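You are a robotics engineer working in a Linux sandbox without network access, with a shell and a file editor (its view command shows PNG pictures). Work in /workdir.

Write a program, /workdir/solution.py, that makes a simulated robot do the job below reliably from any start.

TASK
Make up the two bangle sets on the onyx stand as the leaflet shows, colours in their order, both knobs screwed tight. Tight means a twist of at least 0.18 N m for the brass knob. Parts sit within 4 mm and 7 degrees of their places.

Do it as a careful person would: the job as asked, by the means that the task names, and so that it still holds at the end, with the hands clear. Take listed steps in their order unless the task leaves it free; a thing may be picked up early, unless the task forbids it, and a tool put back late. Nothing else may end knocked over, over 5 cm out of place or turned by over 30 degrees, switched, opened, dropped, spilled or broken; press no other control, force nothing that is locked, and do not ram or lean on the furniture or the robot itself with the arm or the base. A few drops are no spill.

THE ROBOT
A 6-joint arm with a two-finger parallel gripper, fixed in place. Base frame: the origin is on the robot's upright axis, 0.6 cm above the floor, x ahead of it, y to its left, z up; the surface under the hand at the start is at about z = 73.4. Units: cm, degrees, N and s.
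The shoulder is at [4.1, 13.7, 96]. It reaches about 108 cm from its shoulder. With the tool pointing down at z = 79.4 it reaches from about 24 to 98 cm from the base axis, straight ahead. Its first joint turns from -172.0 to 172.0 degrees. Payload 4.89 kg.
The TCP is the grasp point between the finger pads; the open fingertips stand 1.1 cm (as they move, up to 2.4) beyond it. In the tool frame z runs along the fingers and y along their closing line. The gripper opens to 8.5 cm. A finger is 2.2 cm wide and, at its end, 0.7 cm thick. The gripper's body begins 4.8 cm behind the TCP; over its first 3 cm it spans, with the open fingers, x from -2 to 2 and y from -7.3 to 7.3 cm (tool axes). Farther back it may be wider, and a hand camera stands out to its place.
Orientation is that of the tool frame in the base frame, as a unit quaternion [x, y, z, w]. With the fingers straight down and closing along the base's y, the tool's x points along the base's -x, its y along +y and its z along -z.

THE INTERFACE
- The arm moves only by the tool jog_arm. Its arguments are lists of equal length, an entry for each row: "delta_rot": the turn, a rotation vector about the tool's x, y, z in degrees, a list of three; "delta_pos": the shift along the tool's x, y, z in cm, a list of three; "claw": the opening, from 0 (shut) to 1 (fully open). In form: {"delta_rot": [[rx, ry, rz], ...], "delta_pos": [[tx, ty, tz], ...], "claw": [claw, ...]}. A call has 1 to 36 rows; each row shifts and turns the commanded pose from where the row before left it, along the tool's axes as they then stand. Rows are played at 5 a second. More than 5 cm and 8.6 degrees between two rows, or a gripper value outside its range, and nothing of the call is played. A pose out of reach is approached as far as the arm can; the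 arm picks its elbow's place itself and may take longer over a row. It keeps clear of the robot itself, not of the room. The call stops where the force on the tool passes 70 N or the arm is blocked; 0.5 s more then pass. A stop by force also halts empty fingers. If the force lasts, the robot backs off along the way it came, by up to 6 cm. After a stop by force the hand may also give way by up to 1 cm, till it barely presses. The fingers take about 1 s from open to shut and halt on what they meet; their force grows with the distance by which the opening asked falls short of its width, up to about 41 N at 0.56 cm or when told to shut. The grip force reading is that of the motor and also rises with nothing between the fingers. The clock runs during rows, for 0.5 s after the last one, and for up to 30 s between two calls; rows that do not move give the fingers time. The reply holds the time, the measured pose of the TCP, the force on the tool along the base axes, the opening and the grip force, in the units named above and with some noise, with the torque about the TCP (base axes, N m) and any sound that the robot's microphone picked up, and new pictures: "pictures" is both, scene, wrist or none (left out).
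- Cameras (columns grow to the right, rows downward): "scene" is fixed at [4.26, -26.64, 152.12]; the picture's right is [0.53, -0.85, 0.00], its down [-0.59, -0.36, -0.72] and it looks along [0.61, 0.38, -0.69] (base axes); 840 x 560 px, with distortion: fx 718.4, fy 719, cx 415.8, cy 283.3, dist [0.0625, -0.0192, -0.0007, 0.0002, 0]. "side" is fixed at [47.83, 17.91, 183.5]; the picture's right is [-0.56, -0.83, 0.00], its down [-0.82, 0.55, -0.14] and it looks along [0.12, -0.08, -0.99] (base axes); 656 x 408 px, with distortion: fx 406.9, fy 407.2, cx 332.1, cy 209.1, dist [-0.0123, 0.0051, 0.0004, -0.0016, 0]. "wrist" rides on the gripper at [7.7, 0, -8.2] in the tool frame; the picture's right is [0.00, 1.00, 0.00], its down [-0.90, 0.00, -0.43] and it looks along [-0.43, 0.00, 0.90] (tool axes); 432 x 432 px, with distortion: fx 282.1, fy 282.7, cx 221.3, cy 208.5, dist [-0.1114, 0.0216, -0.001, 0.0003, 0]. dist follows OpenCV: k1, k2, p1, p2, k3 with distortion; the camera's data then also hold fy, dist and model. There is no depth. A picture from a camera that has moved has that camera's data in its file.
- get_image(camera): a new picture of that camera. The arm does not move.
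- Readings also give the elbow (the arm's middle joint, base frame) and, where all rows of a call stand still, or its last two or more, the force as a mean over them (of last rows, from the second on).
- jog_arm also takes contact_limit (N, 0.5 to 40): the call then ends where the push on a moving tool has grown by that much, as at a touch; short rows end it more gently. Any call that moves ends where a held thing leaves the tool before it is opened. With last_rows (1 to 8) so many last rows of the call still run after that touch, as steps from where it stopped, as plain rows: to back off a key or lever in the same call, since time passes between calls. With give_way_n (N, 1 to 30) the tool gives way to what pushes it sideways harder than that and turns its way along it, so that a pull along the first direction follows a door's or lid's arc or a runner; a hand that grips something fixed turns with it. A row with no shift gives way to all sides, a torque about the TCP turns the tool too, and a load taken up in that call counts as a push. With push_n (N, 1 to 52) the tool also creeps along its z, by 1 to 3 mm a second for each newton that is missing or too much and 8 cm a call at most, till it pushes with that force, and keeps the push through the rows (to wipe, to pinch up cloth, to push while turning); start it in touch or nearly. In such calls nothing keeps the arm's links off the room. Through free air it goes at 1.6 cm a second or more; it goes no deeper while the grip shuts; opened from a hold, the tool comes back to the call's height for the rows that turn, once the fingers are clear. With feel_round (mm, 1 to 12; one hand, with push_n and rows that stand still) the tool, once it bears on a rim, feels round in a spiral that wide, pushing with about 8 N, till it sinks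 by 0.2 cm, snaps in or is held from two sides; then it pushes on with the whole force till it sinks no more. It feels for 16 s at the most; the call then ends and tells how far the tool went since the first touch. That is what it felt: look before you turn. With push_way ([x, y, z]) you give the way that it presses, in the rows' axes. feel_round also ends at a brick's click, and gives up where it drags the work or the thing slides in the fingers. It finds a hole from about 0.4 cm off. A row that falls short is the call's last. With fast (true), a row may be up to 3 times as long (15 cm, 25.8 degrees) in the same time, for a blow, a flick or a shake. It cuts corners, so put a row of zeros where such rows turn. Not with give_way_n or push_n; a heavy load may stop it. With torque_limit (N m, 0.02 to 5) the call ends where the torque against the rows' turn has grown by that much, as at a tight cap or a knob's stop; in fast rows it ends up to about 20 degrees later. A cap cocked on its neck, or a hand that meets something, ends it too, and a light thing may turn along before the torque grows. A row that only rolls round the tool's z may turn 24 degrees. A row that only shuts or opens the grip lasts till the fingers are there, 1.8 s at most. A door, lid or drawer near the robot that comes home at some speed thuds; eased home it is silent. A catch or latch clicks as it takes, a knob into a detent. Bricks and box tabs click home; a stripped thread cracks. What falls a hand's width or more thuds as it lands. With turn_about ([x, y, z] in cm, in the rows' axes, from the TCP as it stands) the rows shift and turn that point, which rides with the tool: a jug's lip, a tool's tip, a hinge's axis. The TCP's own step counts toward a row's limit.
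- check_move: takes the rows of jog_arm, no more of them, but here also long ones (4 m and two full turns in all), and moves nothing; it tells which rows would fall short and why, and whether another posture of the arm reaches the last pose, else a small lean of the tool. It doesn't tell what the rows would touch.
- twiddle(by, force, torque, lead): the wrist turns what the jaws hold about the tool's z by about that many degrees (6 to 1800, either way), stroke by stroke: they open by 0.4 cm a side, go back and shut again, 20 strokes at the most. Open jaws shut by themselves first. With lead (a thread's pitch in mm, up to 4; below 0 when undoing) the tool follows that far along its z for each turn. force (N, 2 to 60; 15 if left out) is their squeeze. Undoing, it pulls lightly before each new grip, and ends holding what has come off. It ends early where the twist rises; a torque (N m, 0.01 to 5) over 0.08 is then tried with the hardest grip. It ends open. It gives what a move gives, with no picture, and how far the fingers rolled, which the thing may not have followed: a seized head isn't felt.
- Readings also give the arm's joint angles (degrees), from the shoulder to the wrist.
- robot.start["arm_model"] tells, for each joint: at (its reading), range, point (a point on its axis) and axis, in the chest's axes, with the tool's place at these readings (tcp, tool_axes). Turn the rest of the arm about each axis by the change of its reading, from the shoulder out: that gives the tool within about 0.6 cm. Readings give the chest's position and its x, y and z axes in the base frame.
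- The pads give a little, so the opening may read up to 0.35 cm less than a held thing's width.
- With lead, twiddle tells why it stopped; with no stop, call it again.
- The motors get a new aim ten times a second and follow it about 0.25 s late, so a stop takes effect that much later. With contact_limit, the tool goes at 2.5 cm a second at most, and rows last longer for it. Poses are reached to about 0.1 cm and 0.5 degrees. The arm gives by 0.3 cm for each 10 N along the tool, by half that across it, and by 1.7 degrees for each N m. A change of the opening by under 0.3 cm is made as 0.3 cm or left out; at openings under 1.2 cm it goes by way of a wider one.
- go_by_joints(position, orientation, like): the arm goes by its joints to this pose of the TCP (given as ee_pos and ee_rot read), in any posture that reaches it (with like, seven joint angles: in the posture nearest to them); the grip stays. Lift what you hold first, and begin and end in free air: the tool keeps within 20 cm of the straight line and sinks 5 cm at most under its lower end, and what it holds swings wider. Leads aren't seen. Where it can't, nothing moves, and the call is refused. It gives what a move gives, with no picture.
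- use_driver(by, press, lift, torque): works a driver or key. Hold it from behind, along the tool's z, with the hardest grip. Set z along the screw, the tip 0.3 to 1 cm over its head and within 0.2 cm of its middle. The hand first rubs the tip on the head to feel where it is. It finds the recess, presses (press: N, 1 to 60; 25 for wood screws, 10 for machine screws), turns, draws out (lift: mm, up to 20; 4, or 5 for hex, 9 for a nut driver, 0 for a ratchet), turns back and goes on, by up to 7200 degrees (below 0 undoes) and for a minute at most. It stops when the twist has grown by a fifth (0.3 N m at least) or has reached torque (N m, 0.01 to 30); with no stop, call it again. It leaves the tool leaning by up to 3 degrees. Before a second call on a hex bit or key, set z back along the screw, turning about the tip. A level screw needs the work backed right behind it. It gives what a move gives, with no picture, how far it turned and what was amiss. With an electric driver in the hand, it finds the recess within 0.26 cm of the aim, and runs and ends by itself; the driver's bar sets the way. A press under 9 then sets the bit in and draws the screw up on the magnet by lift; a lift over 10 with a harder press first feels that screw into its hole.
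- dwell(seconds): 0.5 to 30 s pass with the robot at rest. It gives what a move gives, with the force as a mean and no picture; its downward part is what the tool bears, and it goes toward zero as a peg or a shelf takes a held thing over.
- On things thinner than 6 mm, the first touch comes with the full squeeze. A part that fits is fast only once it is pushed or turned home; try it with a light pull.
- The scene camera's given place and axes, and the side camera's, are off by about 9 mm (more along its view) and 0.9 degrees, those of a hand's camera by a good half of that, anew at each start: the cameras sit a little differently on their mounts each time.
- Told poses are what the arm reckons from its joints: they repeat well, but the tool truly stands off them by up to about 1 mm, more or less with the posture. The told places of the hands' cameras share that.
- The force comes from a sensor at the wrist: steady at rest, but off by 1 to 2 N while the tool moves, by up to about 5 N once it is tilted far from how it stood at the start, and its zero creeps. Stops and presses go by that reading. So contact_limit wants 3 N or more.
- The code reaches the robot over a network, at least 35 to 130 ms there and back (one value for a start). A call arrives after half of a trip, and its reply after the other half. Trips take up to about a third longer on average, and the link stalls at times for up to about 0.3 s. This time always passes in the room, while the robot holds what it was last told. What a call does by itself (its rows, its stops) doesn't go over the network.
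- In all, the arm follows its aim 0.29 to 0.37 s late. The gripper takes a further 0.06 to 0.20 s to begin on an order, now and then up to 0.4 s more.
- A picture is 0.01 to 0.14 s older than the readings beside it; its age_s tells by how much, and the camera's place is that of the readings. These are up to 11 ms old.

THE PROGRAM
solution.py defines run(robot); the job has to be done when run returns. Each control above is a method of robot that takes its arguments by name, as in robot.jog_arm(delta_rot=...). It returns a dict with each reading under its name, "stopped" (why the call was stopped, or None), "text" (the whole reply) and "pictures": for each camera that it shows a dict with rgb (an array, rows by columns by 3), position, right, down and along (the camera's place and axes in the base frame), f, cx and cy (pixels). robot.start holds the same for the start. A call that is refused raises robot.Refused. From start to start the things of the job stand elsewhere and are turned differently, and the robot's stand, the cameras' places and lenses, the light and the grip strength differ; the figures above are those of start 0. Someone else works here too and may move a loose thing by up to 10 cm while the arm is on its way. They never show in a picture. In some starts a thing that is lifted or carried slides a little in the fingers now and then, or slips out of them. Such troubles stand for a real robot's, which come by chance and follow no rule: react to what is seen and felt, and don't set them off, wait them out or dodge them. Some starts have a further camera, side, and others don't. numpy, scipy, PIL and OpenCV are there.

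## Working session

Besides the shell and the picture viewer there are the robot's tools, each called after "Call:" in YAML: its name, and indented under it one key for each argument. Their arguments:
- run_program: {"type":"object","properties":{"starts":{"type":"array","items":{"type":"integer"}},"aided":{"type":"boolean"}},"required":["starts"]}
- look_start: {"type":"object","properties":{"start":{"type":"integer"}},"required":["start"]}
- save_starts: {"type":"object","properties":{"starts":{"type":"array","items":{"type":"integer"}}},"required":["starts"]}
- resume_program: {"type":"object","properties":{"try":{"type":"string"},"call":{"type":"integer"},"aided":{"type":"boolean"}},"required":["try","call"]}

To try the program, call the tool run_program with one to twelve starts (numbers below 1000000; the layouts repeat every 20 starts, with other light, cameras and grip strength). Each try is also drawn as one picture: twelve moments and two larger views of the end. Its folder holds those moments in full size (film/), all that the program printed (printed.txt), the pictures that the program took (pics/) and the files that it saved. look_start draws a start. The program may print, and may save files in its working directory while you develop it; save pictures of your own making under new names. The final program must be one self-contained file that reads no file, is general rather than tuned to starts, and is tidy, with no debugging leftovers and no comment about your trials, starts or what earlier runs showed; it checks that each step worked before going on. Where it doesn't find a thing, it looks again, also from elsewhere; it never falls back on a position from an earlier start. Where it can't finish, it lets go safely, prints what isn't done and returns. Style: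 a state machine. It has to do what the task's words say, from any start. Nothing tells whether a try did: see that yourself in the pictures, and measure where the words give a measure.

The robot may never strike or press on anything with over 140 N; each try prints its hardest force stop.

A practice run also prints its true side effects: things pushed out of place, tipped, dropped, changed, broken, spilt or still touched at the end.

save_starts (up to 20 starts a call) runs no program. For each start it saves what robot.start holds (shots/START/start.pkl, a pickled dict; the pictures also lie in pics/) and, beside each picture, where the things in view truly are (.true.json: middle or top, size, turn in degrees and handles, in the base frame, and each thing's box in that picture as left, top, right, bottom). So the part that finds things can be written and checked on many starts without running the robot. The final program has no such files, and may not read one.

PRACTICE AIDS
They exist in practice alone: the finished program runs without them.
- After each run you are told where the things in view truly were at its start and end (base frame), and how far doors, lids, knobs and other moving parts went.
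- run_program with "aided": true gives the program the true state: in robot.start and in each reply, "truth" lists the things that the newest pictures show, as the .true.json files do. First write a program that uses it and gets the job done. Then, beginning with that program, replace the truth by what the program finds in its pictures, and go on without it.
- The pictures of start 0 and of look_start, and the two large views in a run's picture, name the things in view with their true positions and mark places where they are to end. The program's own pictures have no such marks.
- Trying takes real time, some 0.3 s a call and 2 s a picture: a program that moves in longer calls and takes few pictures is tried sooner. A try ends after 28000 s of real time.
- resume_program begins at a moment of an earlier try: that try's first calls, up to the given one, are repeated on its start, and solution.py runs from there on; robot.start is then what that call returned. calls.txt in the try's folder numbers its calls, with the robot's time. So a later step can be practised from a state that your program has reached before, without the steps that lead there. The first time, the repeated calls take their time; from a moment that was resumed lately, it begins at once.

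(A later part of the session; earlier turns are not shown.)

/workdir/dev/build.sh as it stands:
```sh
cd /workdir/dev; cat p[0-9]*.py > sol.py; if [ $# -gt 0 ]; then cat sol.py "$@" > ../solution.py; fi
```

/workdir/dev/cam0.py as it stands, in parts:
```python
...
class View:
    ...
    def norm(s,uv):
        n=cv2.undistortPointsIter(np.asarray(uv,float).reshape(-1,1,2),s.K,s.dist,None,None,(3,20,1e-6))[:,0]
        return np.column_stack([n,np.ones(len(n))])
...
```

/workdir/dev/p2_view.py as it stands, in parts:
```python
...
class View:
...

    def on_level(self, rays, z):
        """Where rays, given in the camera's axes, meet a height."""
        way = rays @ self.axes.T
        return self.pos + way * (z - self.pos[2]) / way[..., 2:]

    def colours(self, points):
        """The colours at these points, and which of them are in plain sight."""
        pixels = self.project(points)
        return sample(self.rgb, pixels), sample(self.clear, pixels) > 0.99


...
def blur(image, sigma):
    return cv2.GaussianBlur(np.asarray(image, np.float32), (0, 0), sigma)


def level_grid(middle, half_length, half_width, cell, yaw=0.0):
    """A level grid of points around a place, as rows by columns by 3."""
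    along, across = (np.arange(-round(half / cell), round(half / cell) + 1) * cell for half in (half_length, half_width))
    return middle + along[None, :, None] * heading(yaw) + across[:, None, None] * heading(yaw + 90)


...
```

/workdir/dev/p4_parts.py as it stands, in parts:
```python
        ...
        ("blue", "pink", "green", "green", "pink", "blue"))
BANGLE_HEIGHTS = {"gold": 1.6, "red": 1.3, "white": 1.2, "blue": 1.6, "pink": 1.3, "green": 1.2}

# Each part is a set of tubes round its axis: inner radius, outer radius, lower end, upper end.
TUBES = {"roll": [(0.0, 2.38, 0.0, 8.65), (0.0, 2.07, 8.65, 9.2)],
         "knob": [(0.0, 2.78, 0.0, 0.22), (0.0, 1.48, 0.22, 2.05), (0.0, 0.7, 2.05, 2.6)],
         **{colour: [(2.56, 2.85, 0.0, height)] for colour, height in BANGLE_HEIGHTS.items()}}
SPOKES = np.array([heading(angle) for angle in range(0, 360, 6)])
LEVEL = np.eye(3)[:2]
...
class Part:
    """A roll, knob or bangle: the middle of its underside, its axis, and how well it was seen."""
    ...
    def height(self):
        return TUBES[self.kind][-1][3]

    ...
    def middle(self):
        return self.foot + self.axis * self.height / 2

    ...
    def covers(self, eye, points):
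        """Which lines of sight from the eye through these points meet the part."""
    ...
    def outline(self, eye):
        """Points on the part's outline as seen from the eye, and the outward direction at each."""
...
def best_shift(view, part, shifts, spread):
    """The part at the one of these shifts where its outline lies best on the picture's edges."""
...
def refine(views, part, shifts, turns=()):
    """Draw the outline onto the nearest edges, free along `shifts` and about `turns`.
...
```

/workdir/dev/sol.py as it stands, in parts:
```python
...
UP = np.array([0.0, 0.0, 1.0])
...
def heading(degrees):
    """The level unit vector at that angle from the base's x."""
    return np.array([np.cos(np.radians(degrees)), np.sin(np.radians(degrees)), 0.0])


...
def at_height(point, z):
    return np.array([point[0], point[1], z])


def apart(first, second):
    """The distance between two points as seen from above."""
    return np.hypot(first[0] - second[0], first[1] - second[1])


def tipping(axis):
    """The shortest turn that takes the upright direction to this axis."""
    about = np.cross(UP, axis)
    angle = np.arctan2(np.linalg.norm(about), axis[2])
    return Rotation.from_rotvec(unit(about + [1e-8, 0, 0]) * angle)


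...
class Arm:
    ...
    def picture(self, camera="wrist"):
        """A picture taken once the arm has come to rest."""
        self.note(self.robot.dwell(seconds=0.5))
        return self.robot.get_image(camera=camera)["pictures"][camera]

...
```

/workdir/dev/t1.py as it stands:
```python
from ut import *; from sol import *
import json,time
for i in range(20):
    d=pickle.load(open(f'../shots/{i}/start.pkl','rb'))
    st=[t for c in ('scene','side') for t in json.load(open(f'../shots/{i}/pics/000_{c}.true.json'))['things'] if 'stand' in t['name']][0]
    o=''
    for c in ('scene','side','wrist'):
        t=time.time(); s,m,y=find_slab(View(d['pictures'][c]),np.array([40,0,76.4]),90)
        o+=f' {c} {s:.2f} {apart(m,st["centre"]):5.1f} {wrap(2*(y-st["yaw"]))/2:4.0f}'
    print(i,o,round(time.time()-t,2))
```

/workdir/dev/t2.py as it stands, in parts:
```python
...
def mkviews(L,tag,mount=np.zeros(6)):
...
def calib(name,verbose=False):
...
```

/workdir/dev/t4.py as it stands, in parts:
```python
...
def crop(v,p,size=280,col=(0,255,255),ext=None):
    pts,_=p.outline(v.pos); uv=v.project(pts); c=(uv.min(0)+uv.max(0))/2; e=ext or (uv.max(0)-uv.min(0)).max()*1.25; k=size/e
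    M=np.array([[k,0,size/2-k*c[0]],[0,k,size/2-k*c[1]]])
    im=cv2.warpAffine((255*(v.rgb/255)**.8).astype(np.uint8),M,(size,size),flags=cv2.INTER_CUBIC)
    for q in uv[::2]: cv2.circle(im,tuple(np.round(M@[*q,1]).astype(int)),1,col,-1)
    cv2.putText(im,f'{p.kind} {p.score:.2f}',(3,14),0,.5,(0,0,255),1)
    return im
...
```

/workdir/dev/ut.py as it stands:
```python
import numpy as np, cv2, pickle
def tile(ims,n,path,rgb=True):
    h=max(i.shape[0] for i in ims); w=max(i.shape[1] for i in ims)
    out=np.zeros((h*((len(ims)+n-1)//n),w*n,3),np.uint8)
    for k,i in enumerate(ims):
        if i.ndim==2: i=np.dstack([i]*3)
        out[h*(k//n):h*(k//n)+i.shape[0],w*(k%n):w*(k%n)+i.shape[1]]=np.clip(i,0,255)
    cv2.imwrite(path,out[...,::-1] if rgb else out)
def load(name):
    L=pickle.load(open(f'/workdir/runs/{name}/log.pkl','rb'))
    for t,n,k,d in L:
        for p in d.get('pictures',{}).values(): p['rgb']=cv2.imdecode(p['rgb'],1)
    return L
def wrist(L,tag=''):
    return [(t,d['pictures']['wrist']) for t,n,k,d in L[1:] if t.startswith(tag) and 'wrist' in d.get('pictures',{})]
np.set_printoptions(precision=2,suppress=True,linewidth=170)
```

View /workdir/v/a.png

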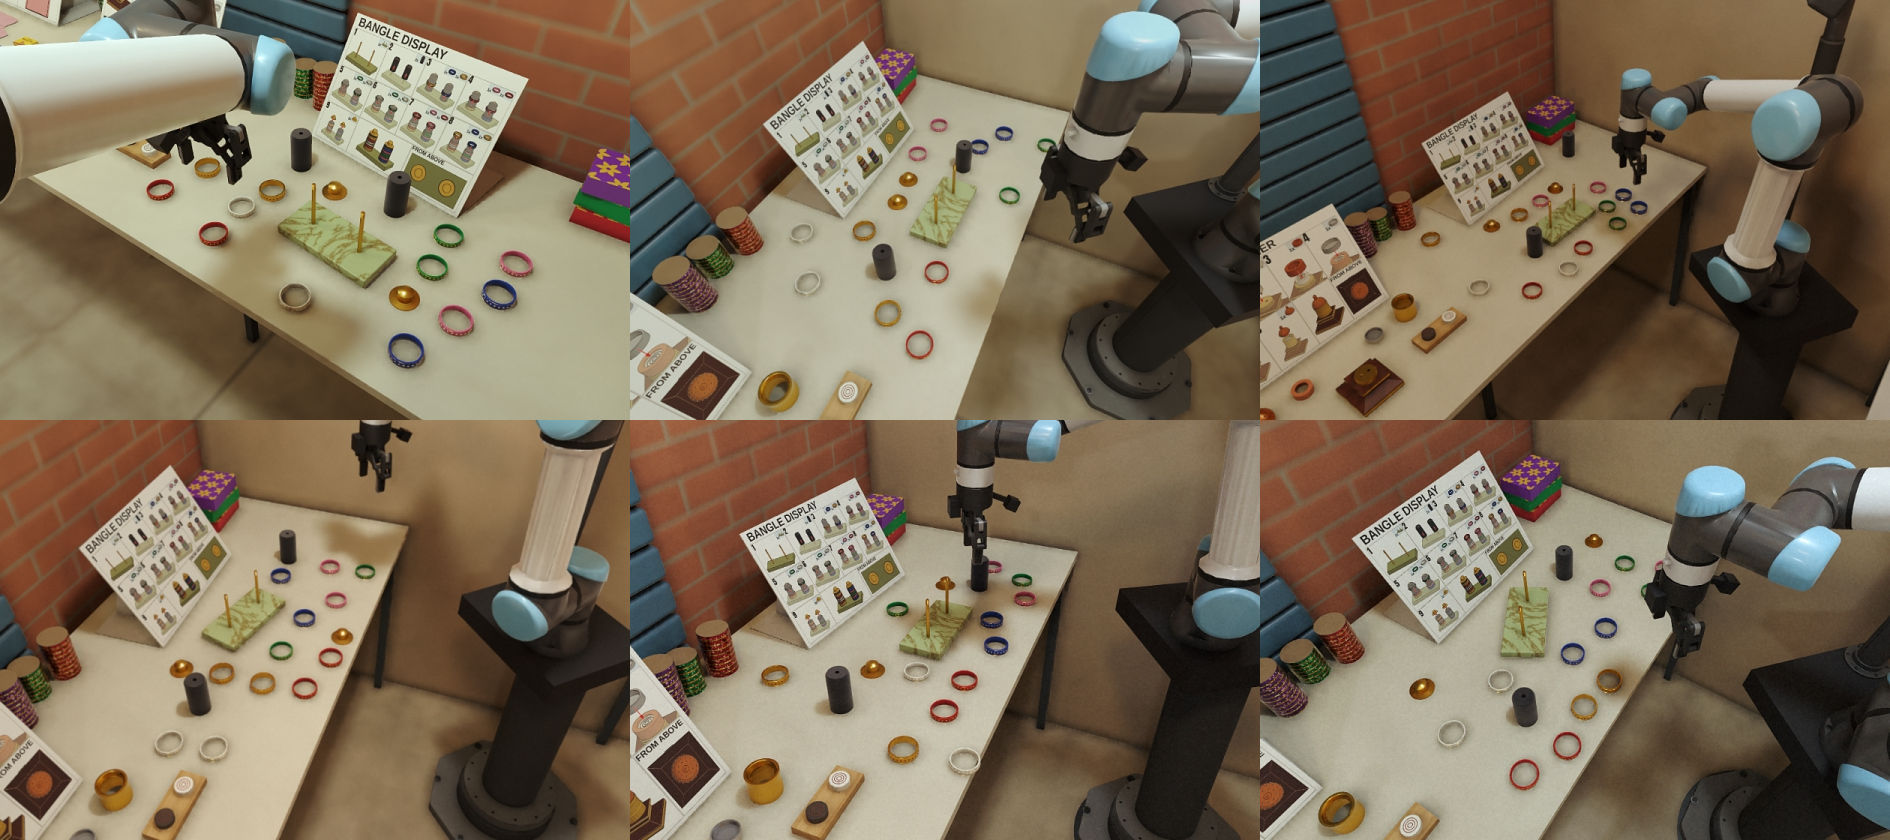

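View /workdir/v/b.png

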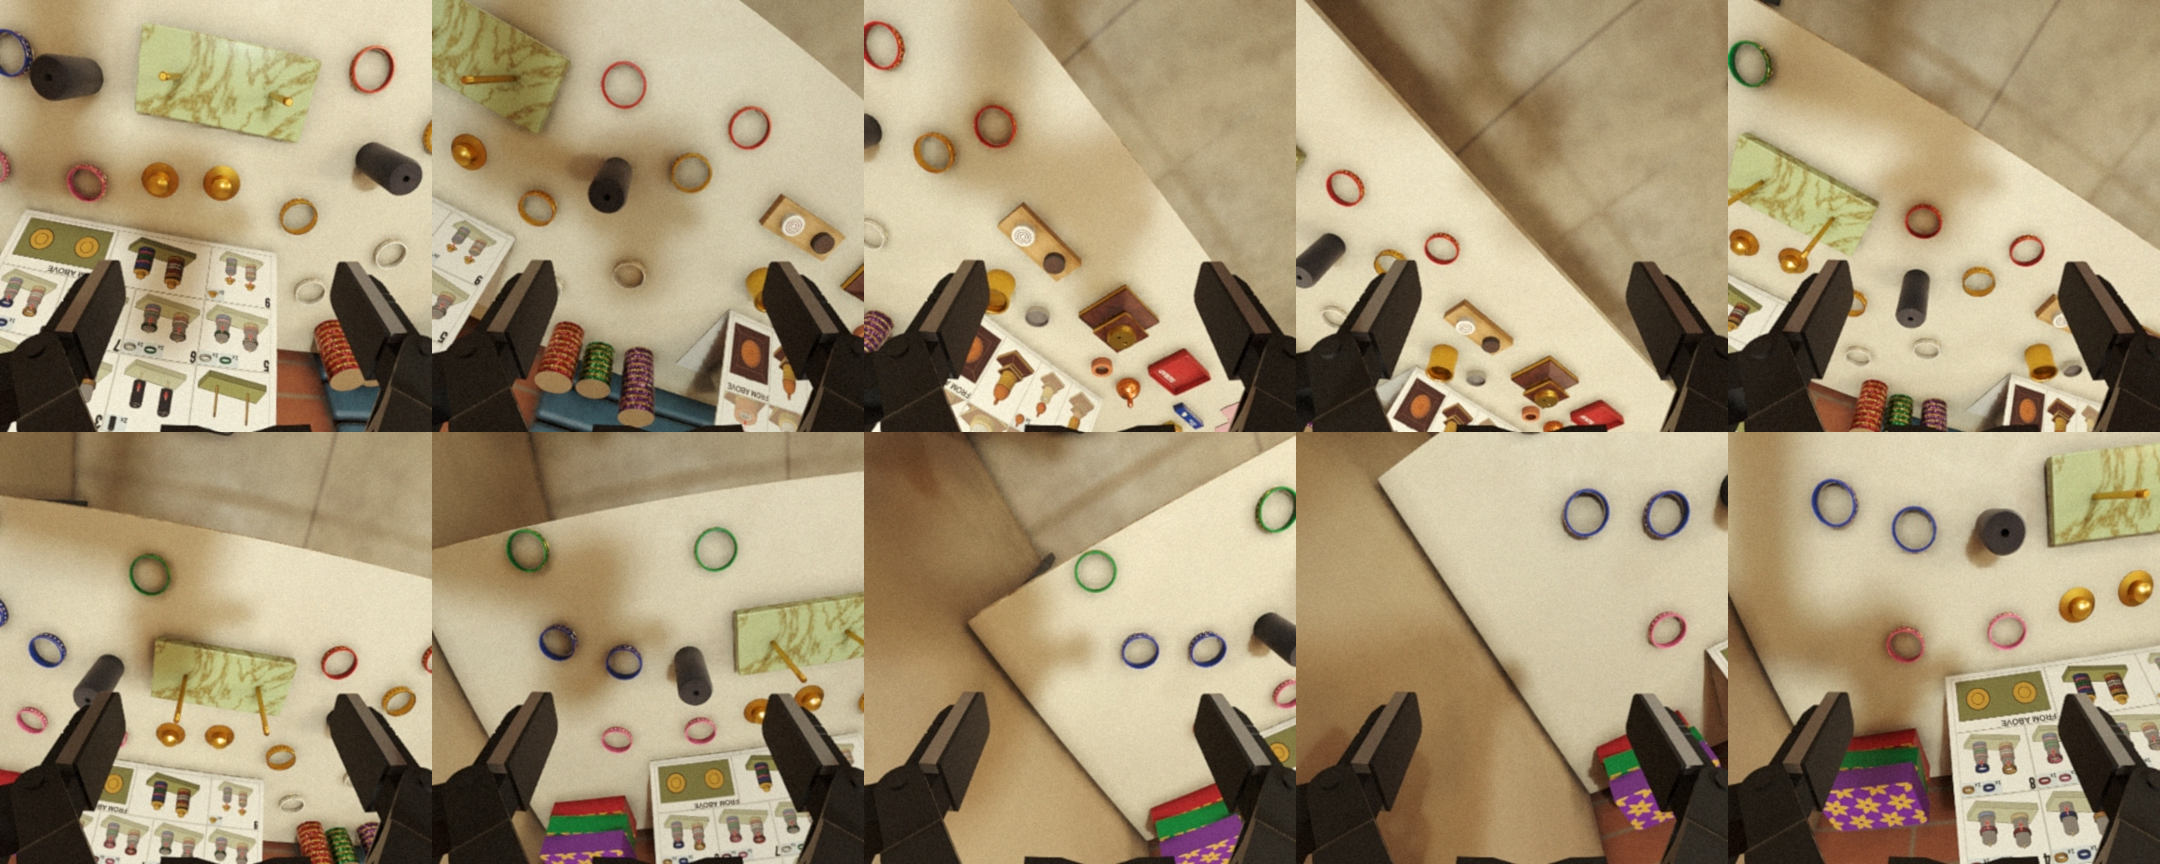

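```bash
cd /workdir/dev && cat > p5_spot.py <<'EOF'


# ----------------------------------------------------------- finding parts

# Colours against the table, as log red over green and log green over blue.
CHROMA = np.array([[1.0, 0.0], [-1.0, 1.0], [0.0, -1.0]])
TINTS = {"gold": (0.33, 0.8), "red": (1.0, 0.03), "white": (0.03, 0.06),
         "blue": (-0.2, -0.8), "pink": (0.55, -0.28), "green": (-0.8, 0.48)}


def level_shifts(reach, cell):
    return level_grid(np.zeros(3), reach, reach, cell).reshape(-1, 3)


def round_things(view, z):
    """Places at which the picture's edges run round a circle about as wide as a bangle."""
    cell, reach = 0.25, 1.1 * (view.pos[2] - z)
    grid = level_grid(at_height(view.pos, z + 0.7), reach, reach, cell)
    rgb, seen = view.colours(grid)
    down, right = np.gradient(blur(np.log(rgb + 20), 0.7), axis=(0, 1))
    edges = np.sum((right + 1j * down) ** 2, axis=-1)
    edges *= ndimage.binary_erosion(seen, iterations=2) / (abs(edges) + 0.004)
    offsets = level_grid(np.zeros(3), 3.4, 3.4, cell) @ [1, 1j, 0]
    band = abs(abs(offsets) - 2.75) < 0.5
    kernel = band * np.exp(2j * np.angle(offsets)) / band.sum()
    score = sum(cv2.filter2D(np.float32(half(edges)), -1, np.float32(half(kernel))) for half in (np.real, np.imag))
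    places = grid[(score == ndimage.maximum_filter(score, 13)) & (score > 0.3)]
    return [at_height(place, z) for place in places if view.colours(place + 3.0 * SPOKES)[1].mean() > 0.8]


def log_colours(view, points):
    rgb, seen = view.colours(points)
    return np.log(rgb[seen if seen.any() else ~seen] + 8)


def nearest_tint(logs):
    """The bangle colour that is most like the stronger half of these log colours."""
    chroma = logs @ CHROMA
    strength = np.linalg.norm(chroma, axis=1)
    tint = np.median(chroma[strength >= np.median(strength)], axis=0)
    DBG['tint'] = tint
    return min(TINTS, key=lambda colour: np.linalg.norm(tint - TINTS[colour]))


def kind_by_colour(view, part):
    """What the colours at a part's place say that it is; None for none of the parts."""
    spokes = tipping(part.axis).apply(SPOKES)
    ground = part.foot + 4.2 * SPOKES
    table = np.median(log_colours(view, ground[~part.covers(view.pos, ground)]), axis=0)
    core = part.middle + np.concatenate([0.5 * spokes, 1.1 * spokes])
    core = np.median(log_colours(view, core), axis=0) - table
    red, yellow = core @ CHROMA
    DBG['core'] = (red, yellow, core.mean()); DBG['tint'] = (0, 0)
    if part.kind == "roll":
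        return "roll" if core.mean() < -0.6 and abs(red) < 0.25 and yellow < 0.2 else None
    if part.kind == "knob":
        return "knob" if yellow > 0.45 and 0.1 < red < 0.6 else None
    if core.mean() < -0.6 or np.hypot(red, yellow) > 0.4:
        return None
    rim = np.concatenate([part.foot + 2.7 * spokes + share * part.height * part.axis for share in (0.65, 0.9)])
    return nearest_tint(log_colours(view, rim) - table)


def dark_things(view, z):
    """Guesses at a roll, upright or lying, for each dark patch of the picture."""
    level = blur(view.rgb, 1.0).max(axis=-1)
    dark = (level < 0.45 * np.percentile(level, 90)) & (view.rgb[..., 2] > 0.6 * view.rgb[..., 0]) & (view.clear > 0)
    pixels_per_cm = view.focal[0] / (view.pos[2] - z)
    labels, count = ndimage.label(ndimage.distance_transform_edt(blur(dark, 2.0) > 0.5) > 1.1 * pixels_per_cm)
    for label in range(1, count + 1):
        pixel = np.argwhere(labels == label).mean(axis=0)[::-1]
        ray = view.ray_of(pixel)
        upright = Part("roll", at_height(view.on_level(ray, z + ROLL_HEIGHT / 2), z), UP)
        lying = [Part("roll", view.on_level(ray, z + ROLL_RADIUS) - heading(yaw) * ROLL_HEIGHT / 2, heading(yaw))
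                 for yaw in range(0, 180, 12)]
        if apart(upright.foot, view.pos) < 1.2 * (view.pos[2] - z):
            yield [upright] + lying


def spot_parts(view, z):
    """The parts that a view shows on a surface at this height."""
    guesses = [[Part(kind, place, UP)] for place in round_things(view, z) for kind in ("red", "knob")]
    found = []
    for choices in guesses + list(dark_things(view, z)):
        reach = 1.8 if choices[0].kind == "roll" else 0.75
        part = max((best_shift(view, guess, level_shifts(reach, reach / 6), reach / 7) for guess in choices),
                   key=lambda guess: guess.score)
        kind = kind_by_colour(view, part)
        if kind:
            s0 = part.score
            part = refine([view], Part(kind, part.foot, part.axis), LEVEL, [UP])
            part.dbg = (s0, part.score, *DBG['core'], *DBG['tint'])
            found.append(part)
    return found
DBG = {}
EOF
python - <<'EOF'
import re
s=open('p4_parts.py').read()
s=s.replace('''BANGLE_HEIGHTS = {"gold"''','''ROLL_RADIUS, ROLL_HEIGHT = 2.38, 9.2
BANGLE_HEIGHTS = {"gold"''').replace('[(0.0, 2.38, 0.0, 8.65), (0.0, 2.07, 8.65, 9.2)]','[(0.0, ROLL_RADIUS, 0.0, 8.65), (0.0, 2.07, 8.65, ROLL_HEIGHT)]')
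open('p4_parts.py','w').write(s)
s=open('p2_view.py').read()
s=s.replace('''    def on_level(self''','''    def ray_of(self, pixel):
        """The ray, in the camera's axes, that a pixel shows."""
        seen = ((pixel - self.middle) / self.focal).reshape(1, 1, 2)
        return np.append(cv2.undistortPoints(seen, np.eye(3), np.array(self.distortion, float)), 1.0)

    def on_level(self''')
open('p2_view.py','w').write(s)
EOF
cat > t7.py <<'EOF'
from t4 import *
R=[];t0=time.time();nv=0
for n in sys.argv[1:]:
    L,S,m=calib(n); T=S.middle[2]-2.4; tr=[t for t in L[0][3]['truth'] if 'stand' not in t['name']]
    for v in mkviews(L,'survey',m)+mkviews(L,'hover',m)[::2]:
        P=spot_parts(v,T); nv+=1
        for t in tr:
            q=Part(kind(t['name']),at_height(t['centre'],T),UP)
            if apart(t['centre'],v.pos)<.95*(v.pos[2]-T) and v.colours(q.outline(v.pos)[0])[1].all() and min([apart(p.foot,t['centre']) for p in P if p.kind==q.kind]+[9])>.6: print('miss',n,t['name'],v.tag[:6],round(apart(t['centre'],v.pos))); R.append(('miss',q,crop(v,q,110)))
        for p in P:
            k=[kind(t['name']) for t in tr if apart(p.foot,t['centre'])<.6]+['other']
            R.append((k[0],p,crop(v,p,110)))
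print((time.time()-t0)/nv)
for k in TUBES:
    X=np.array([r[1].dbg for r in R if r[0]==k and r[1].kind==k]); print(k,len(X)); print(np.percentile(X,[0,10,100],axis=0))
O=sorted([r for r in R if r[0]!=r[1].kind],key=lambda r:(r[0]=='miss',r[1].kind,-r[1].score))
print(len(O))
tile([r[2] for r in O],14,'../v/a.png')
EOF
sh build.sh; python t7.py 008_start1 008_start3 008_start6 008_start7
```

```text
miss 008_start1 velvet roll survey 14
miss 008_start3 green stone bangle survey 8
miss 008_start6 red stone bangle survey 20
miss 008_start6 gold stone bangle survey 1
0.30389004945755005
roll 52
[[ 0.52  0.21 -0.06 -0.27 -1.71  0.    0.  ]
 [ 0.63  0.82 -0.02 -0.2  -1.55  0.    0.  ]
 [ 0.83  1.    0.12  0.07 -1.06  0.    0.  ]]
knob 21
[[ 0.59  0.93  0.2   0.67 -0.79  0.    0.  ]
 [ 0.69  1.    0.23  0.76 -0.75  0.    0.  ]
 [ 0.8   1.    0.37  1.09 -0.47  0.    0.  ]]
gold 33
[[ 0.62  0.65 -0.06 -0.09 -0.51  0.28  0.69]
 [ 0.63  0.82  0.   -0.02 -0.25  0.3   0.73]
 [ 0.74  1.    0.14  0.19  0.11  0.5   1.18]]
red 40
[[ 0.65  0.67 -0.03 -0.12 -0.3   0.7  -0.27]
 [ 0.7   0.85 -0.01 -0.02 -0.13  0.79 -0.15]
 [ 0.77  1.    0.13  0.13  0.09  1.36  0.19]]
white 37
[[ 0.36  0.5  -0.01 -0.   -0.3  -0.06 -0.12]
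 [ 0.41  0.54  0.    0.01 -0.18 -0.03 -0.11]
 [ 0.67  0.97  0.09  0.15 -0.02  0.18  0.19]]
blue 38
[[ 0.69  0.68 -0.04 -0.04 -0.42 -0.41 -1.06]
 [ 0.72  0.81  0.   -0.03 -0.3  -0.34 -0.98]
 [ 0.79  1.    0.11  0.09  0.02 -0.05 -0.59]]
pink 39
[[ 0.56  0.55 -0.01 -0.11 -0.45  0.48 -0.57]
 [ 0.59  0.78  0.   -0.   -0.2   0.51 -0.41]
 [ 0.69  0.99  0.11  0.1  -0.04  0.8  -0.18]]
green 39
[[ 0.6   0.7  -0.06 -0.08 -0.18 -1.77  0.35]
 [ 0.69  0.76 -0.05 -0.03 -0.11 -1.39  0.45]
 [ 0.77  1.    0.03  0.07  0.13 -0.48  0.67]]
122
```

View /workdir/v/a.png

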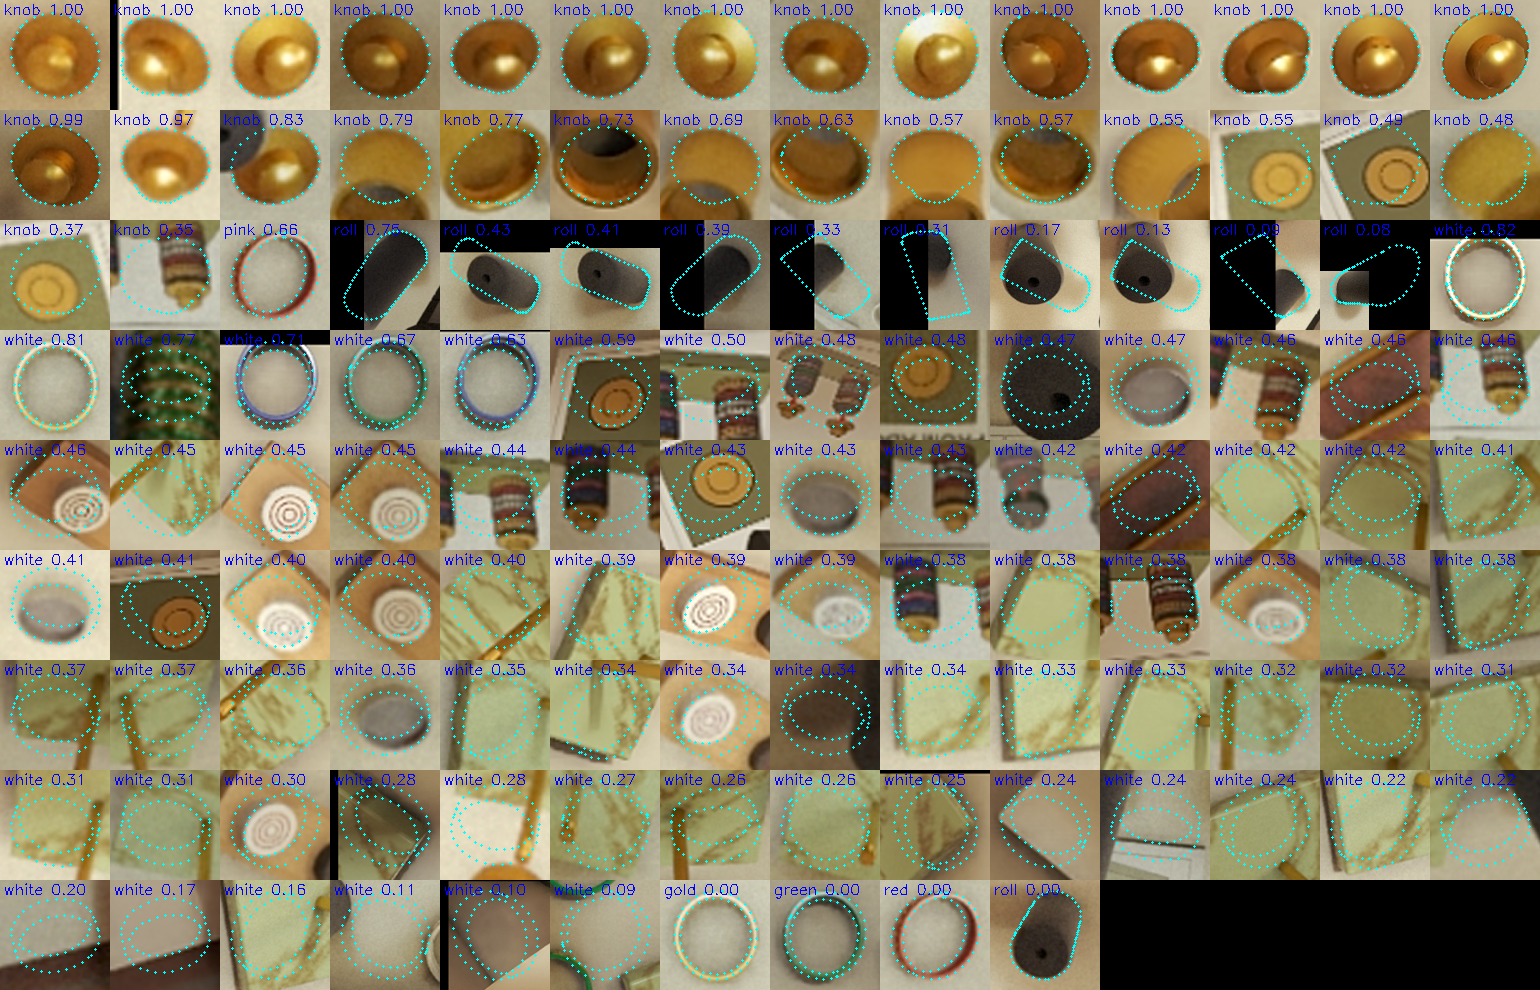

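```bash
cd /workdir/dev && cat > t8.py <<'EOF'
from t4 import *
ims=[]
for n in sys.argv[1:]:
    L=load(n); V=mkviews(L,'survey'); H=mkviews(L,'hover')
    for v in (V[0],V[1],H[12]):
        log=np.log(v.rgb+20)
        d=np.linalg.norm(blur(log,1.5)-blur(log,3.5),axis=-1)
        e=blur(d,2.0)
        print(n,np.percentile(e,[10,25,50,75])*100)
        im=v.rgb.copy(); im[e>0.008+1.5*np.percentile(e,20)]*=[1,.3,1]
        ims.append(im)
tile(ims,4,'../v/a.png')
EOF
python t8.py 008_start1 008_start3 008_start6 008_start7
```

```text
008_start1 [ 0.52  0.93  3.93 10.41]
008_start1 [0.48 0.69 2.63 9.46]
008_start1 [0.42 0.54 0.94 4.59]
008_start3 [ 0.51  0.96  4.41 11.2 ]
008_start3 [0.41 0.6  2.8  9.61]
008_start3 [0.46 0.65 1.39 5.93]
008_start6 [ 0.58  0.97  3.85 10.64]
008_start6 [ 0.53  0.82  3.63 10.47]
008_start6 [0.47 0.59 0.98 5.53]
008_start7 [ 0.26  0.68  4.26 11.86]
008_start7 [ 0.23  0.48  3.14 11.15]
008_start7 [0.23 0.38 0.89 5.17]
```

View /workdir/v/a.png

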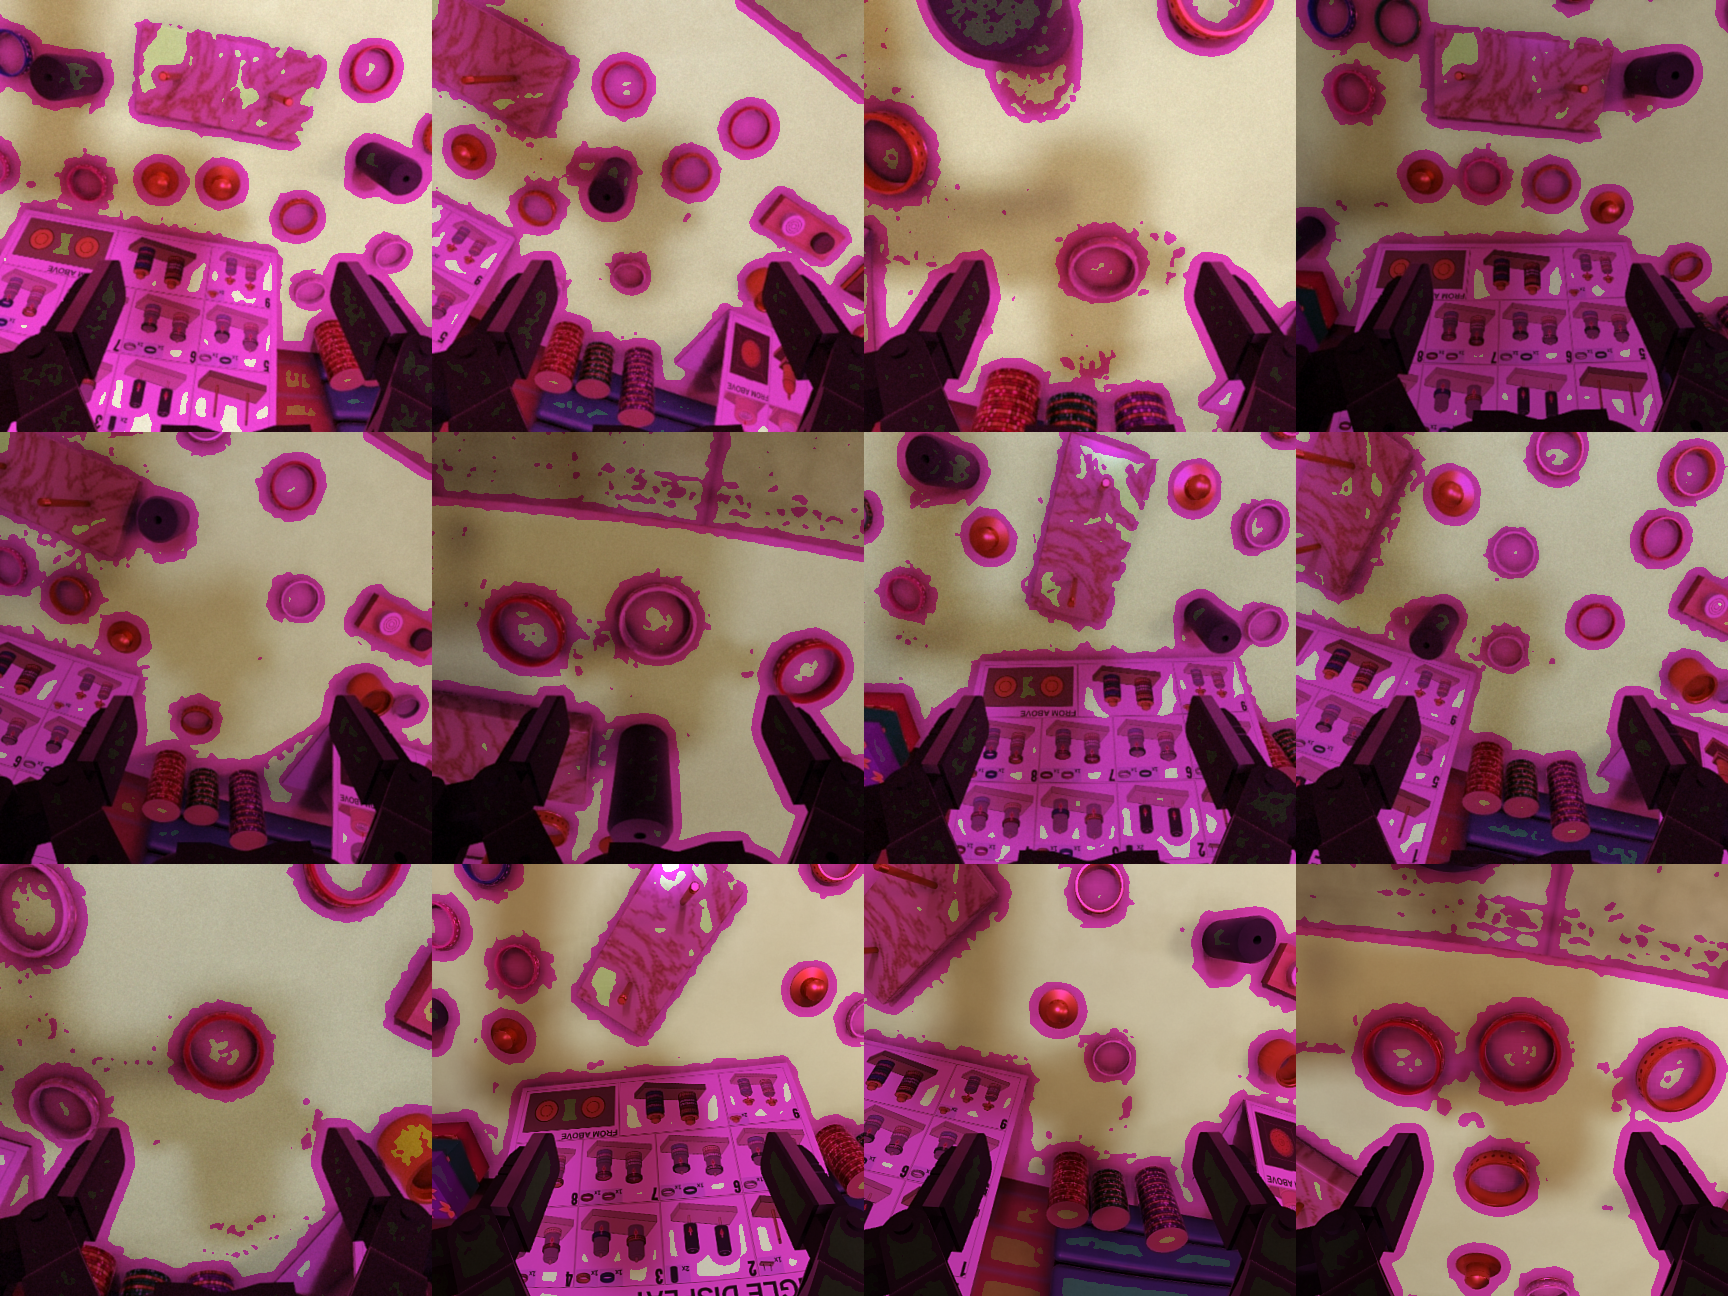

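```bash
cd /workdir/dev && cat e5.py | cut -c1-220; cut -c1-260 ../runs/007_start0/printed.txt | head -50; python t1.py
```

```text
def run(robot):
    a=A(robot)
    try:
        def snap(tag):
            d=robot.get_image(camera='wrist'); LOG.append((tag,dict(a.d,**d))); print([t for t in d['truth'] if 'knob' in t['name'] or 'stand' in t['name']])
        def short(d): print(' | '.join(l for l in d['text'].split('\n') if not l.startswith(('chest','elbow','joint'))))
        snap('a')
        for i in range(16):
            d=a.up(robot.twiddle(by=180,force=20,torque=0.25,lead=1.25)); short(d); snap('k_tw')
            if d['stopped']: break
        for i in range(2):
            d=a.up(robot.twiddle(by=180,force=20,torque=0.3+.1*i,lead=1.25)); short(d); snap('k_tw')
    finally: save()
[{'name': 'onyx bangle stand', 'centre': [69.5, 6.7, 79.8], 'size': [22.0, 10.5, 12.8], 'yaw': -99.0, 'tilt': 0, 'foot_top_z': [73.4, 86.2]}, {'name': 'brass knob', 'centre': [70.7, 12.3, 87.5], 'size': [5.6, 5.3, 2.6], 'yaw': 46.0, 'tilt': 1, 'foot_top_z': [8
time_s: 135.3 | ee_pos: [70.67, 12.57, 89.22] | ee_rot: [0.087, 0.996, -0.001, -0.002] | force: [0.0, 0.0, 0.0] | mean force: [-0.23, -0.37, -0.06] | moment: [0.0, -0.01, 0.0] | finger_gap: 4.52 | grip_force: 0.0 | fingers rolled: 180.0 | strokes: 3
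[{'name': 'onyx bangle stand', 'centre': [69.5, 6.7, 79.8], 'size': [22.0, 10.5, 12.8], 'yaw': -99.0, 'tilt': 0, 'foot_top_z': [73.4, 86.2]}, {'name': 'brass knob', 'centre': [70.4, 12.4, 87.1], 'size': [5.6, 5.3, 2.6], 'yaw': -131.0, 'tilt': 0, 'foot_top_z': 
time_s: 154.6 | ee_pos: [70.4, 12.5, 89.18] | ee_rot: [0.087, 0.996, -0.002, -0.001] | force: [0.1, 0.1, 0.3] | mean force: [0.04, 0.07, -0.05] | moment: [-0.02, 0.02, 0.01] | finger_gap: 4.52 | grip_force: 0.1 | fingers rolled: 180.0 | strokes: 3
[{'name': 'onyx bangle stand', 'centre': [69.5, 6.7, 79.8], 'size': [22.0, 10.5, 12.8], 'yaw': -99.0, 'tilt': 0, 'foot_top_z': [73.4, 86.2]}, {'name': 'brass knob', 'centre': [70.4, 12.4, 87.0], 'size': [5.6, 5.3, 2.6], 'yaw': 49.0, 'tilt': 0, 'foot_top_z': [8
time_s: 173.9 | ee_pos: [70.41, 12.51, 89.11] | ee_rot: [0.083, 0.997, -0.005, -0.002] | force: [-0.1, 0.2, 0.3] | mean force: [-0.03, 0.06, 0.3] | moment: [-0.02, -0.02, 0.02] | finger_gap: 4.52 | grip_force: 0.1 | fingers rolled: 180.0 | strokes: 3
[{'name': 'onyx bangle stand', 'centre': [69.5, 6.7, 79.8], 'size': [22.0, 10.5, 12.8], 'yaw': -99.0, 'tilt': 0, 'foot_top_z': [73.4, 86.2]}, {'name': 'brass knob', 'centre': [70.4, 12.4, 87.0], 'size': [5.6, 5.3, 2.6], 'yaw': -130.0, 'tilt': 0, 'foot_top_z': 
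time_s: 193.1 | ee_pos: [70.47, 12.5, 89.04] | ee_rot: [0.084, 0.996, -0.01, -0.002] | force: [0.1, -0.1, 0.4] | mean force: [-0.01, -0.04, 0.21] | moment: [0.03, 0.01, 0.01] | finger_gap: 4.52 | grip_force: 0.0 | fingers rolled: 180.0 | strokes: 3
[{'name': 'onyx bangle stand', 'centre': [69.5, 6.7, 79.8], 'size': [22.0, 10.5, 12.8], 'yaw': -99.0, 'tilt': 0, 'foot_top_z': [73.4, 86.2]}, {'name': 'brass knob', 'centre': [70.4, 12.4, 86.9], 'size': [5.6, 5.3, 2.6], 'yaw': 50.0, 'tilt': 0, 'foot_top_z': [8
time_s: 212.4 | ee_pos: [70.4, 12.54, 88.98] | ee_rot: [0.085, 0.996, -0.019, 0.002] | force: [-0.3, 0.1, 0.3] | mean force: [-0.26, -0.31, 0.25] | moment: [-0.01, -0.04, 0.01] | finger_gap: 4.52 | grip_force: 0.1 | fingers rolled: 180.0 | strokes: 3
[{'name': 'onyx bangle stand', 'centre': [69.5, 6.7, 79.8], 'size': [22.0, 10.5, 12.8], 'yaw': -99.0, 'tilt': 0, 'foot_top_z': [73.4, 86.2]}, {'name': 'brass knob', 'centre': [70.4, 12.4, 86.8], 'size': [5.6, 5.3, 2.6], 'yaw': -130.0, 'tilt': 0, 'foot_top_z': 
time_s: 231.8 | ee_pos: [70.43, 12.54, 88.89] | ee_rot: [0.088, 0.996, -0.025, 0.002] | force: [0.2, 0.0, 0.0] | mean force: [-0.03, -0.12, 0.23] | moment: [0.02, 0.03, 0.0] | finger_gap: 4.52 | grip_force: 0.2 | fingers rolled: 180.0 | strokes: 3
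[{'name': 'onyx bangle stand', 'centre': [69.5, 6.7, 79.8], 'size': [22.0, 10.5, 12.8], 'yaw': -99.0, 'tilt': 0, 'foot_top_z': [73.4, 86.2]}, {'name': 'brass knob', 'centre': [70.4, 12.4, 86.8], 'size': [5.6, 5.3, 2.6], 'yaw': 51.0, 'tilt': 0, 'foot_top_z': [8
time_s: 251.9 | ee_pos: [70.48, 12.56, 88.73] | ee_rot: [0.087, 0.996, -0.025, -0.002] | force: [0.0, -0.4, -0.1] | mean force: [-0.08, -0.31, 0.06] | moment: [0.07, 0.0, 0.01] | finger_gap: 4.52 | grip_force: 0.0 | fingers rolled: 180.0 | strokes: 3
[{'name': 'onyx bangle stand', 'centre': [69.5, 6.7, 79.8], 'size': [22.0, 10.5, 12.8], 'yaw': -99.0, 'tilt': 0, 'foot_top_z': [73.4, 86.2]}, {'name': 'brass knob', 'centre': [70.4, 12.4, 86.7], 'size': [5.6, 5.3, 2.6], 'yaw': -128.0, 'tilt': 0, 'foot_top_z': 
time_s: 272.4 | ee_pos: [70.42, 12.57, 88.67] | ee_rot: [0.091, 0.996, -0.026, -0.001] | force: [-0.2, -0.2, 0.2] | mean force: [-0.13, -0.21, -0.03] | moment: [0.03, -0.03, 0.01] | finger_gap: 4.47 | grip_force: 0.1 | fingers rolled: 180.0 | strokes: 3
[{'name': 'onyx bangle stand', 'centre': [69.5, 6.7, 79.8], 'size': [22.0, 10.5, 12.8], 'yaw': -99.0, 'tilt': 0, 'foot_top_z': [73.4, 86.2]}, {'name': 'brass knob', 'centre': [70.4, 12.4, 86.6], 'size': [5.6, 5.3, 2.6], 'yaw': 53.0, 'tilt': 0, 'foot_top_z': [8
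time_s: 291.7 | ee_pos: [70.41, 12.58, 88.58] | ee_rot: [0.085, 0.996, -0.031, 0.002] | force: [0.3, -0.2, -0.2] | mean force: [0.17, -0.24, 0.03] | moment: [0.04, 0.06, 0.0] | finger_gap: 4.47 | grip_force: 0.0 | fingers rolled: 180.0 | strokes: 3
[{'name': 'onyx bangle stand', 'centre': [69.5, 6.7, 79.8], 'size': [22.0, 10.5, 12.8], 'yaw': -99.0, 'tilt': 0, 'foot_top_z': [73.4, 86.2]}, {'name': 'brass knob', 'centre': [70.4, 12.4, 86.6], 'size': [5.6, 5.3, 2.6], 'yaw': -124.0, 'tilt': 0, 'foot_top_z': 
time_s: 311.0 | ee_pos: [70.4, 12.61, 88.53] | ee_rot: [0.085, 0.996, -0.039, -0.002] | force: [-0.1, -0.2, -0.4] | mean force: [-0.07, -0.12, -0.25] | moment: [0.02, 0.0, 0.02] | finger_gap: 4.47 | grip_force: 0.0 | fingers rolled: 180.0 | strokes: 3
[{'name': 'onyx bangle stand', 'centre': [69.5, 6.7, 79.8], 'size': [22.0, 10.5, 12.8], 'yaw': -99.0, 'tilt': 0, 'foot_top_z': [73.4, 86.2]}, {'name': 'brass knob', 'centre': [70.4, 12.4, 86.5], 'size': [5.6, 5.3, 2.6], 'yaw': 57.0, 'tilt': 0, 'foot_top_z': [8
time_s: 330.0 | ee_pos: [70.45, 12.66, 88.39] | ee_rot: [0.085, 0.995, -0.044, 0.002] | force: [-0.1, -0.1, 0.2] | mean force: [0.05, 0.05, 0.03] | moment: [0.01, -0.03, 0.02] | finger_gap: 4.47 | grip_force: 0.1 | fingers rolled: 180.0 | strokes: 3
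[{'name': 'onyx bangle stand', 'centre': [69.5, 6.7, 79.8], 'size': [22.0, 10.5, 12.8], 'yaw': -99.0, 'tilt': 0, 'foot_top_z': [73.4, 86.2]}, {'name': 'brass knob', 'centre': [70.4, 12.4, 86.5], 'size': [5.6, 5.3, 2.6], 'yaw': -120.0, 'tilt': 0, 'foot_top_z': 
time_s: 349.1 | ee_pos: [70.42, 12.69, 88.3] | ee_rot: [0.087, 0.995, -0.054, 0.001] | force: [0.1, 0.0, 0.0] | mean force: [-0.1, 0.02, 0.09] | moment: [0.01, 0.01, 0.0] | finger_gap: 4.47 | grip_force: 0.0 | fingers rolled: 180.0 | strokes: 3
[{'name': 'onyx bangle stand', 'centre': [69.5, 6.7, 79.8], 'size': [22.0, 10.5, 12.8], 'yaw': -99.0, 'tilt': 0, 'foot_top_z': [73.4, 86.2]}, {'name': 'brass knob', 'centre': [70.4, 12.4, 86.4], 'size': [5.6, 5.3, 2.6], 'yaw': 61.0, 'tilt': 0, 'foot_top_z': [8
time_s: 374.9 | ee_pos: [70.45, 12.71, 88.25] | ee_rot: [-0.168, 0.984, -0.055, -0.012] | force: [0.0, 0.3, 0.1] | mean force: [-0.05, 0.35, 0.07] | moment: [-0.04, -0.01, 0.01] | finger_gap: 4.47 | grip_force: 0.1 | fingers rolled: 141.0 | strokes: 4 | stoppe
[{'name': 'onyx bangle stand', 'centre': [69.5, 6.7, 79.8], 'size': [22.0, 10.5, 12.8], 'yaw': -99.0, 'tilt': 0, 'foot_top_z': [73.4, 86.2]}, {'name': 'brass knob', 'centre': [70.4, 12.4, 86.3], 'size': [5.6, 5.3, 2.6], 'yaw': -88.0, 'tilt': 0, 'foot_top_z': [
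time_s: 387.9 | ee_pos: [70.43, 12.69, 88.27] | ee_rot: [-0.119, 0.992, -0.051, -0.011] | force: [0.1, 0.0, 0.7] | mean force: [-0.25, -0.03, 0.49] | moment: [0.01, 0.0, 0.0] | finger_gap: 4.47 | grip_force: 0.0 | fingers rolled: 1.0 | strokes: 2 | stopped: th
[{'name': 'onyx bangle stand', 'centre': [69.5, 6.7, 79.8], 'size': [22.0, 10.5, 12.8], 'yaw': -99.0, 'tilt': 0, 'foot_top_z': [73.4, 86.2]}, {'name': 'brass knob', 'centre': [70.4, 12.4, 86.3], 'size': [5.6, 5.3, 2.6], 'yaw': -89.0, 'tilt': 0, 'foot_top_z': [
time_s: 401.4 | ee_pos: [70.44, 12.69, 88.29] | ee_rot: [-0.086, 0.995, -0.049, -0.012] | force: [-0.1, 0.1, 0.3] | mean force: [-0.19, 0.06, 0.24] | moment: [-0.01, -0.01, 0.01] | finger_gap: 4.52 | grip_force: 0.1 | fingers rolled: 1.0 | strokes: 2 | stopped
[{'name': 'onyx bangle stand', 'centre': [69.5, 6.7, 79.8], 'size': [22.0, 10.5, 12.8], 'yaw': -99.0, 'tilt': 0, 'foot_top_z': [73.4, 86.2]}, {'name': 'brass knob', 'centre': [70.4, 12.4, 86.3], 'size': [5.6, 5.3, 2.6], 'yaw': -90.0, 'tilt': 0, 'foot_top_z': [
0  scene 0.74   2.5   -2 side 0.87   0.3   -2 wrist 0.73   0.9   -2 0.6
1  scene 0.69   2.8    2 side 0.80   0.4    2 wrist 0.56   1.0   -4 0.59
2  scene 0.69   2.8   -1 side 0.84   1.9   -1 wrist 0.60   2.2   -4 0.59
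3  scene 0.72   1.6    1 side 0.87   0.8    1 wrist 0.70   1.2    4 0.61
4  scene 0.65  72.4   39 side 0.84   0.7    0 wrist 0.69   0.7    0 0.6
5  scene 0.58   4.7    0 side 0.89   1.0    0 wrist 0.07  56.8   57 0.6
6  scene 0.51   2.2   -1 side 0.83   2.0   -1 wrist 0.18  54.2   59 0.59
7  scene 0.84   0.7   -1 side 0.87   1.1   -1 wrist 0.71   0.5   -1 0.61
8  scene 0.69   1.9   -1 side 0.88   0.8   -1 wrist 0.19  53.3   29 0.62
9  scene 0.72   0.9    2 side 0.81   0.8   -1 wrist 0.54   7.2   68 0.6
10  scene 0.68   2.5    1 side 0.60   1.4   -2 wrist 0.80   0.6    1 0.59
11  scene 0.84   4.5   -1 side 0.84   0.6   -1 wrist 0.67   1.3   -1 0.61
12  scene 0.77   0.9    2 side 0.57   1.3   -1 wrist 0.88   0.4   -1 0.6
13  scene 0.69   1.3    3 side 0.69   2.2    0 wrist 0.86   0.8    0 0.61
14  scene 0.78   0.5    1 side 0.88   0.8   -2 wrist 0.39   1.2   79 0.62
15  scene 0.75   3.4    5 side 0.85   1.0   -1 wrist 0.24   9.6   86 0.62
16  scene 0.79   0.2   -1 side 0.16  21.0   62 wrist 0.87   0.2   -1 0.61
17  scene 0.76   1.2    0 side 0.89   1.3    0 wrist 0.20  57.2  -84 0.63
18  scene 0.59   1.7   -6 side 0.89   1.0    0 wrist 0.17  54.0  -51 0.58
19  scene 0.78   1.5   -4 side 0.89   0.5   -1 wrist 0.32  11.8  -76 0.59
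```

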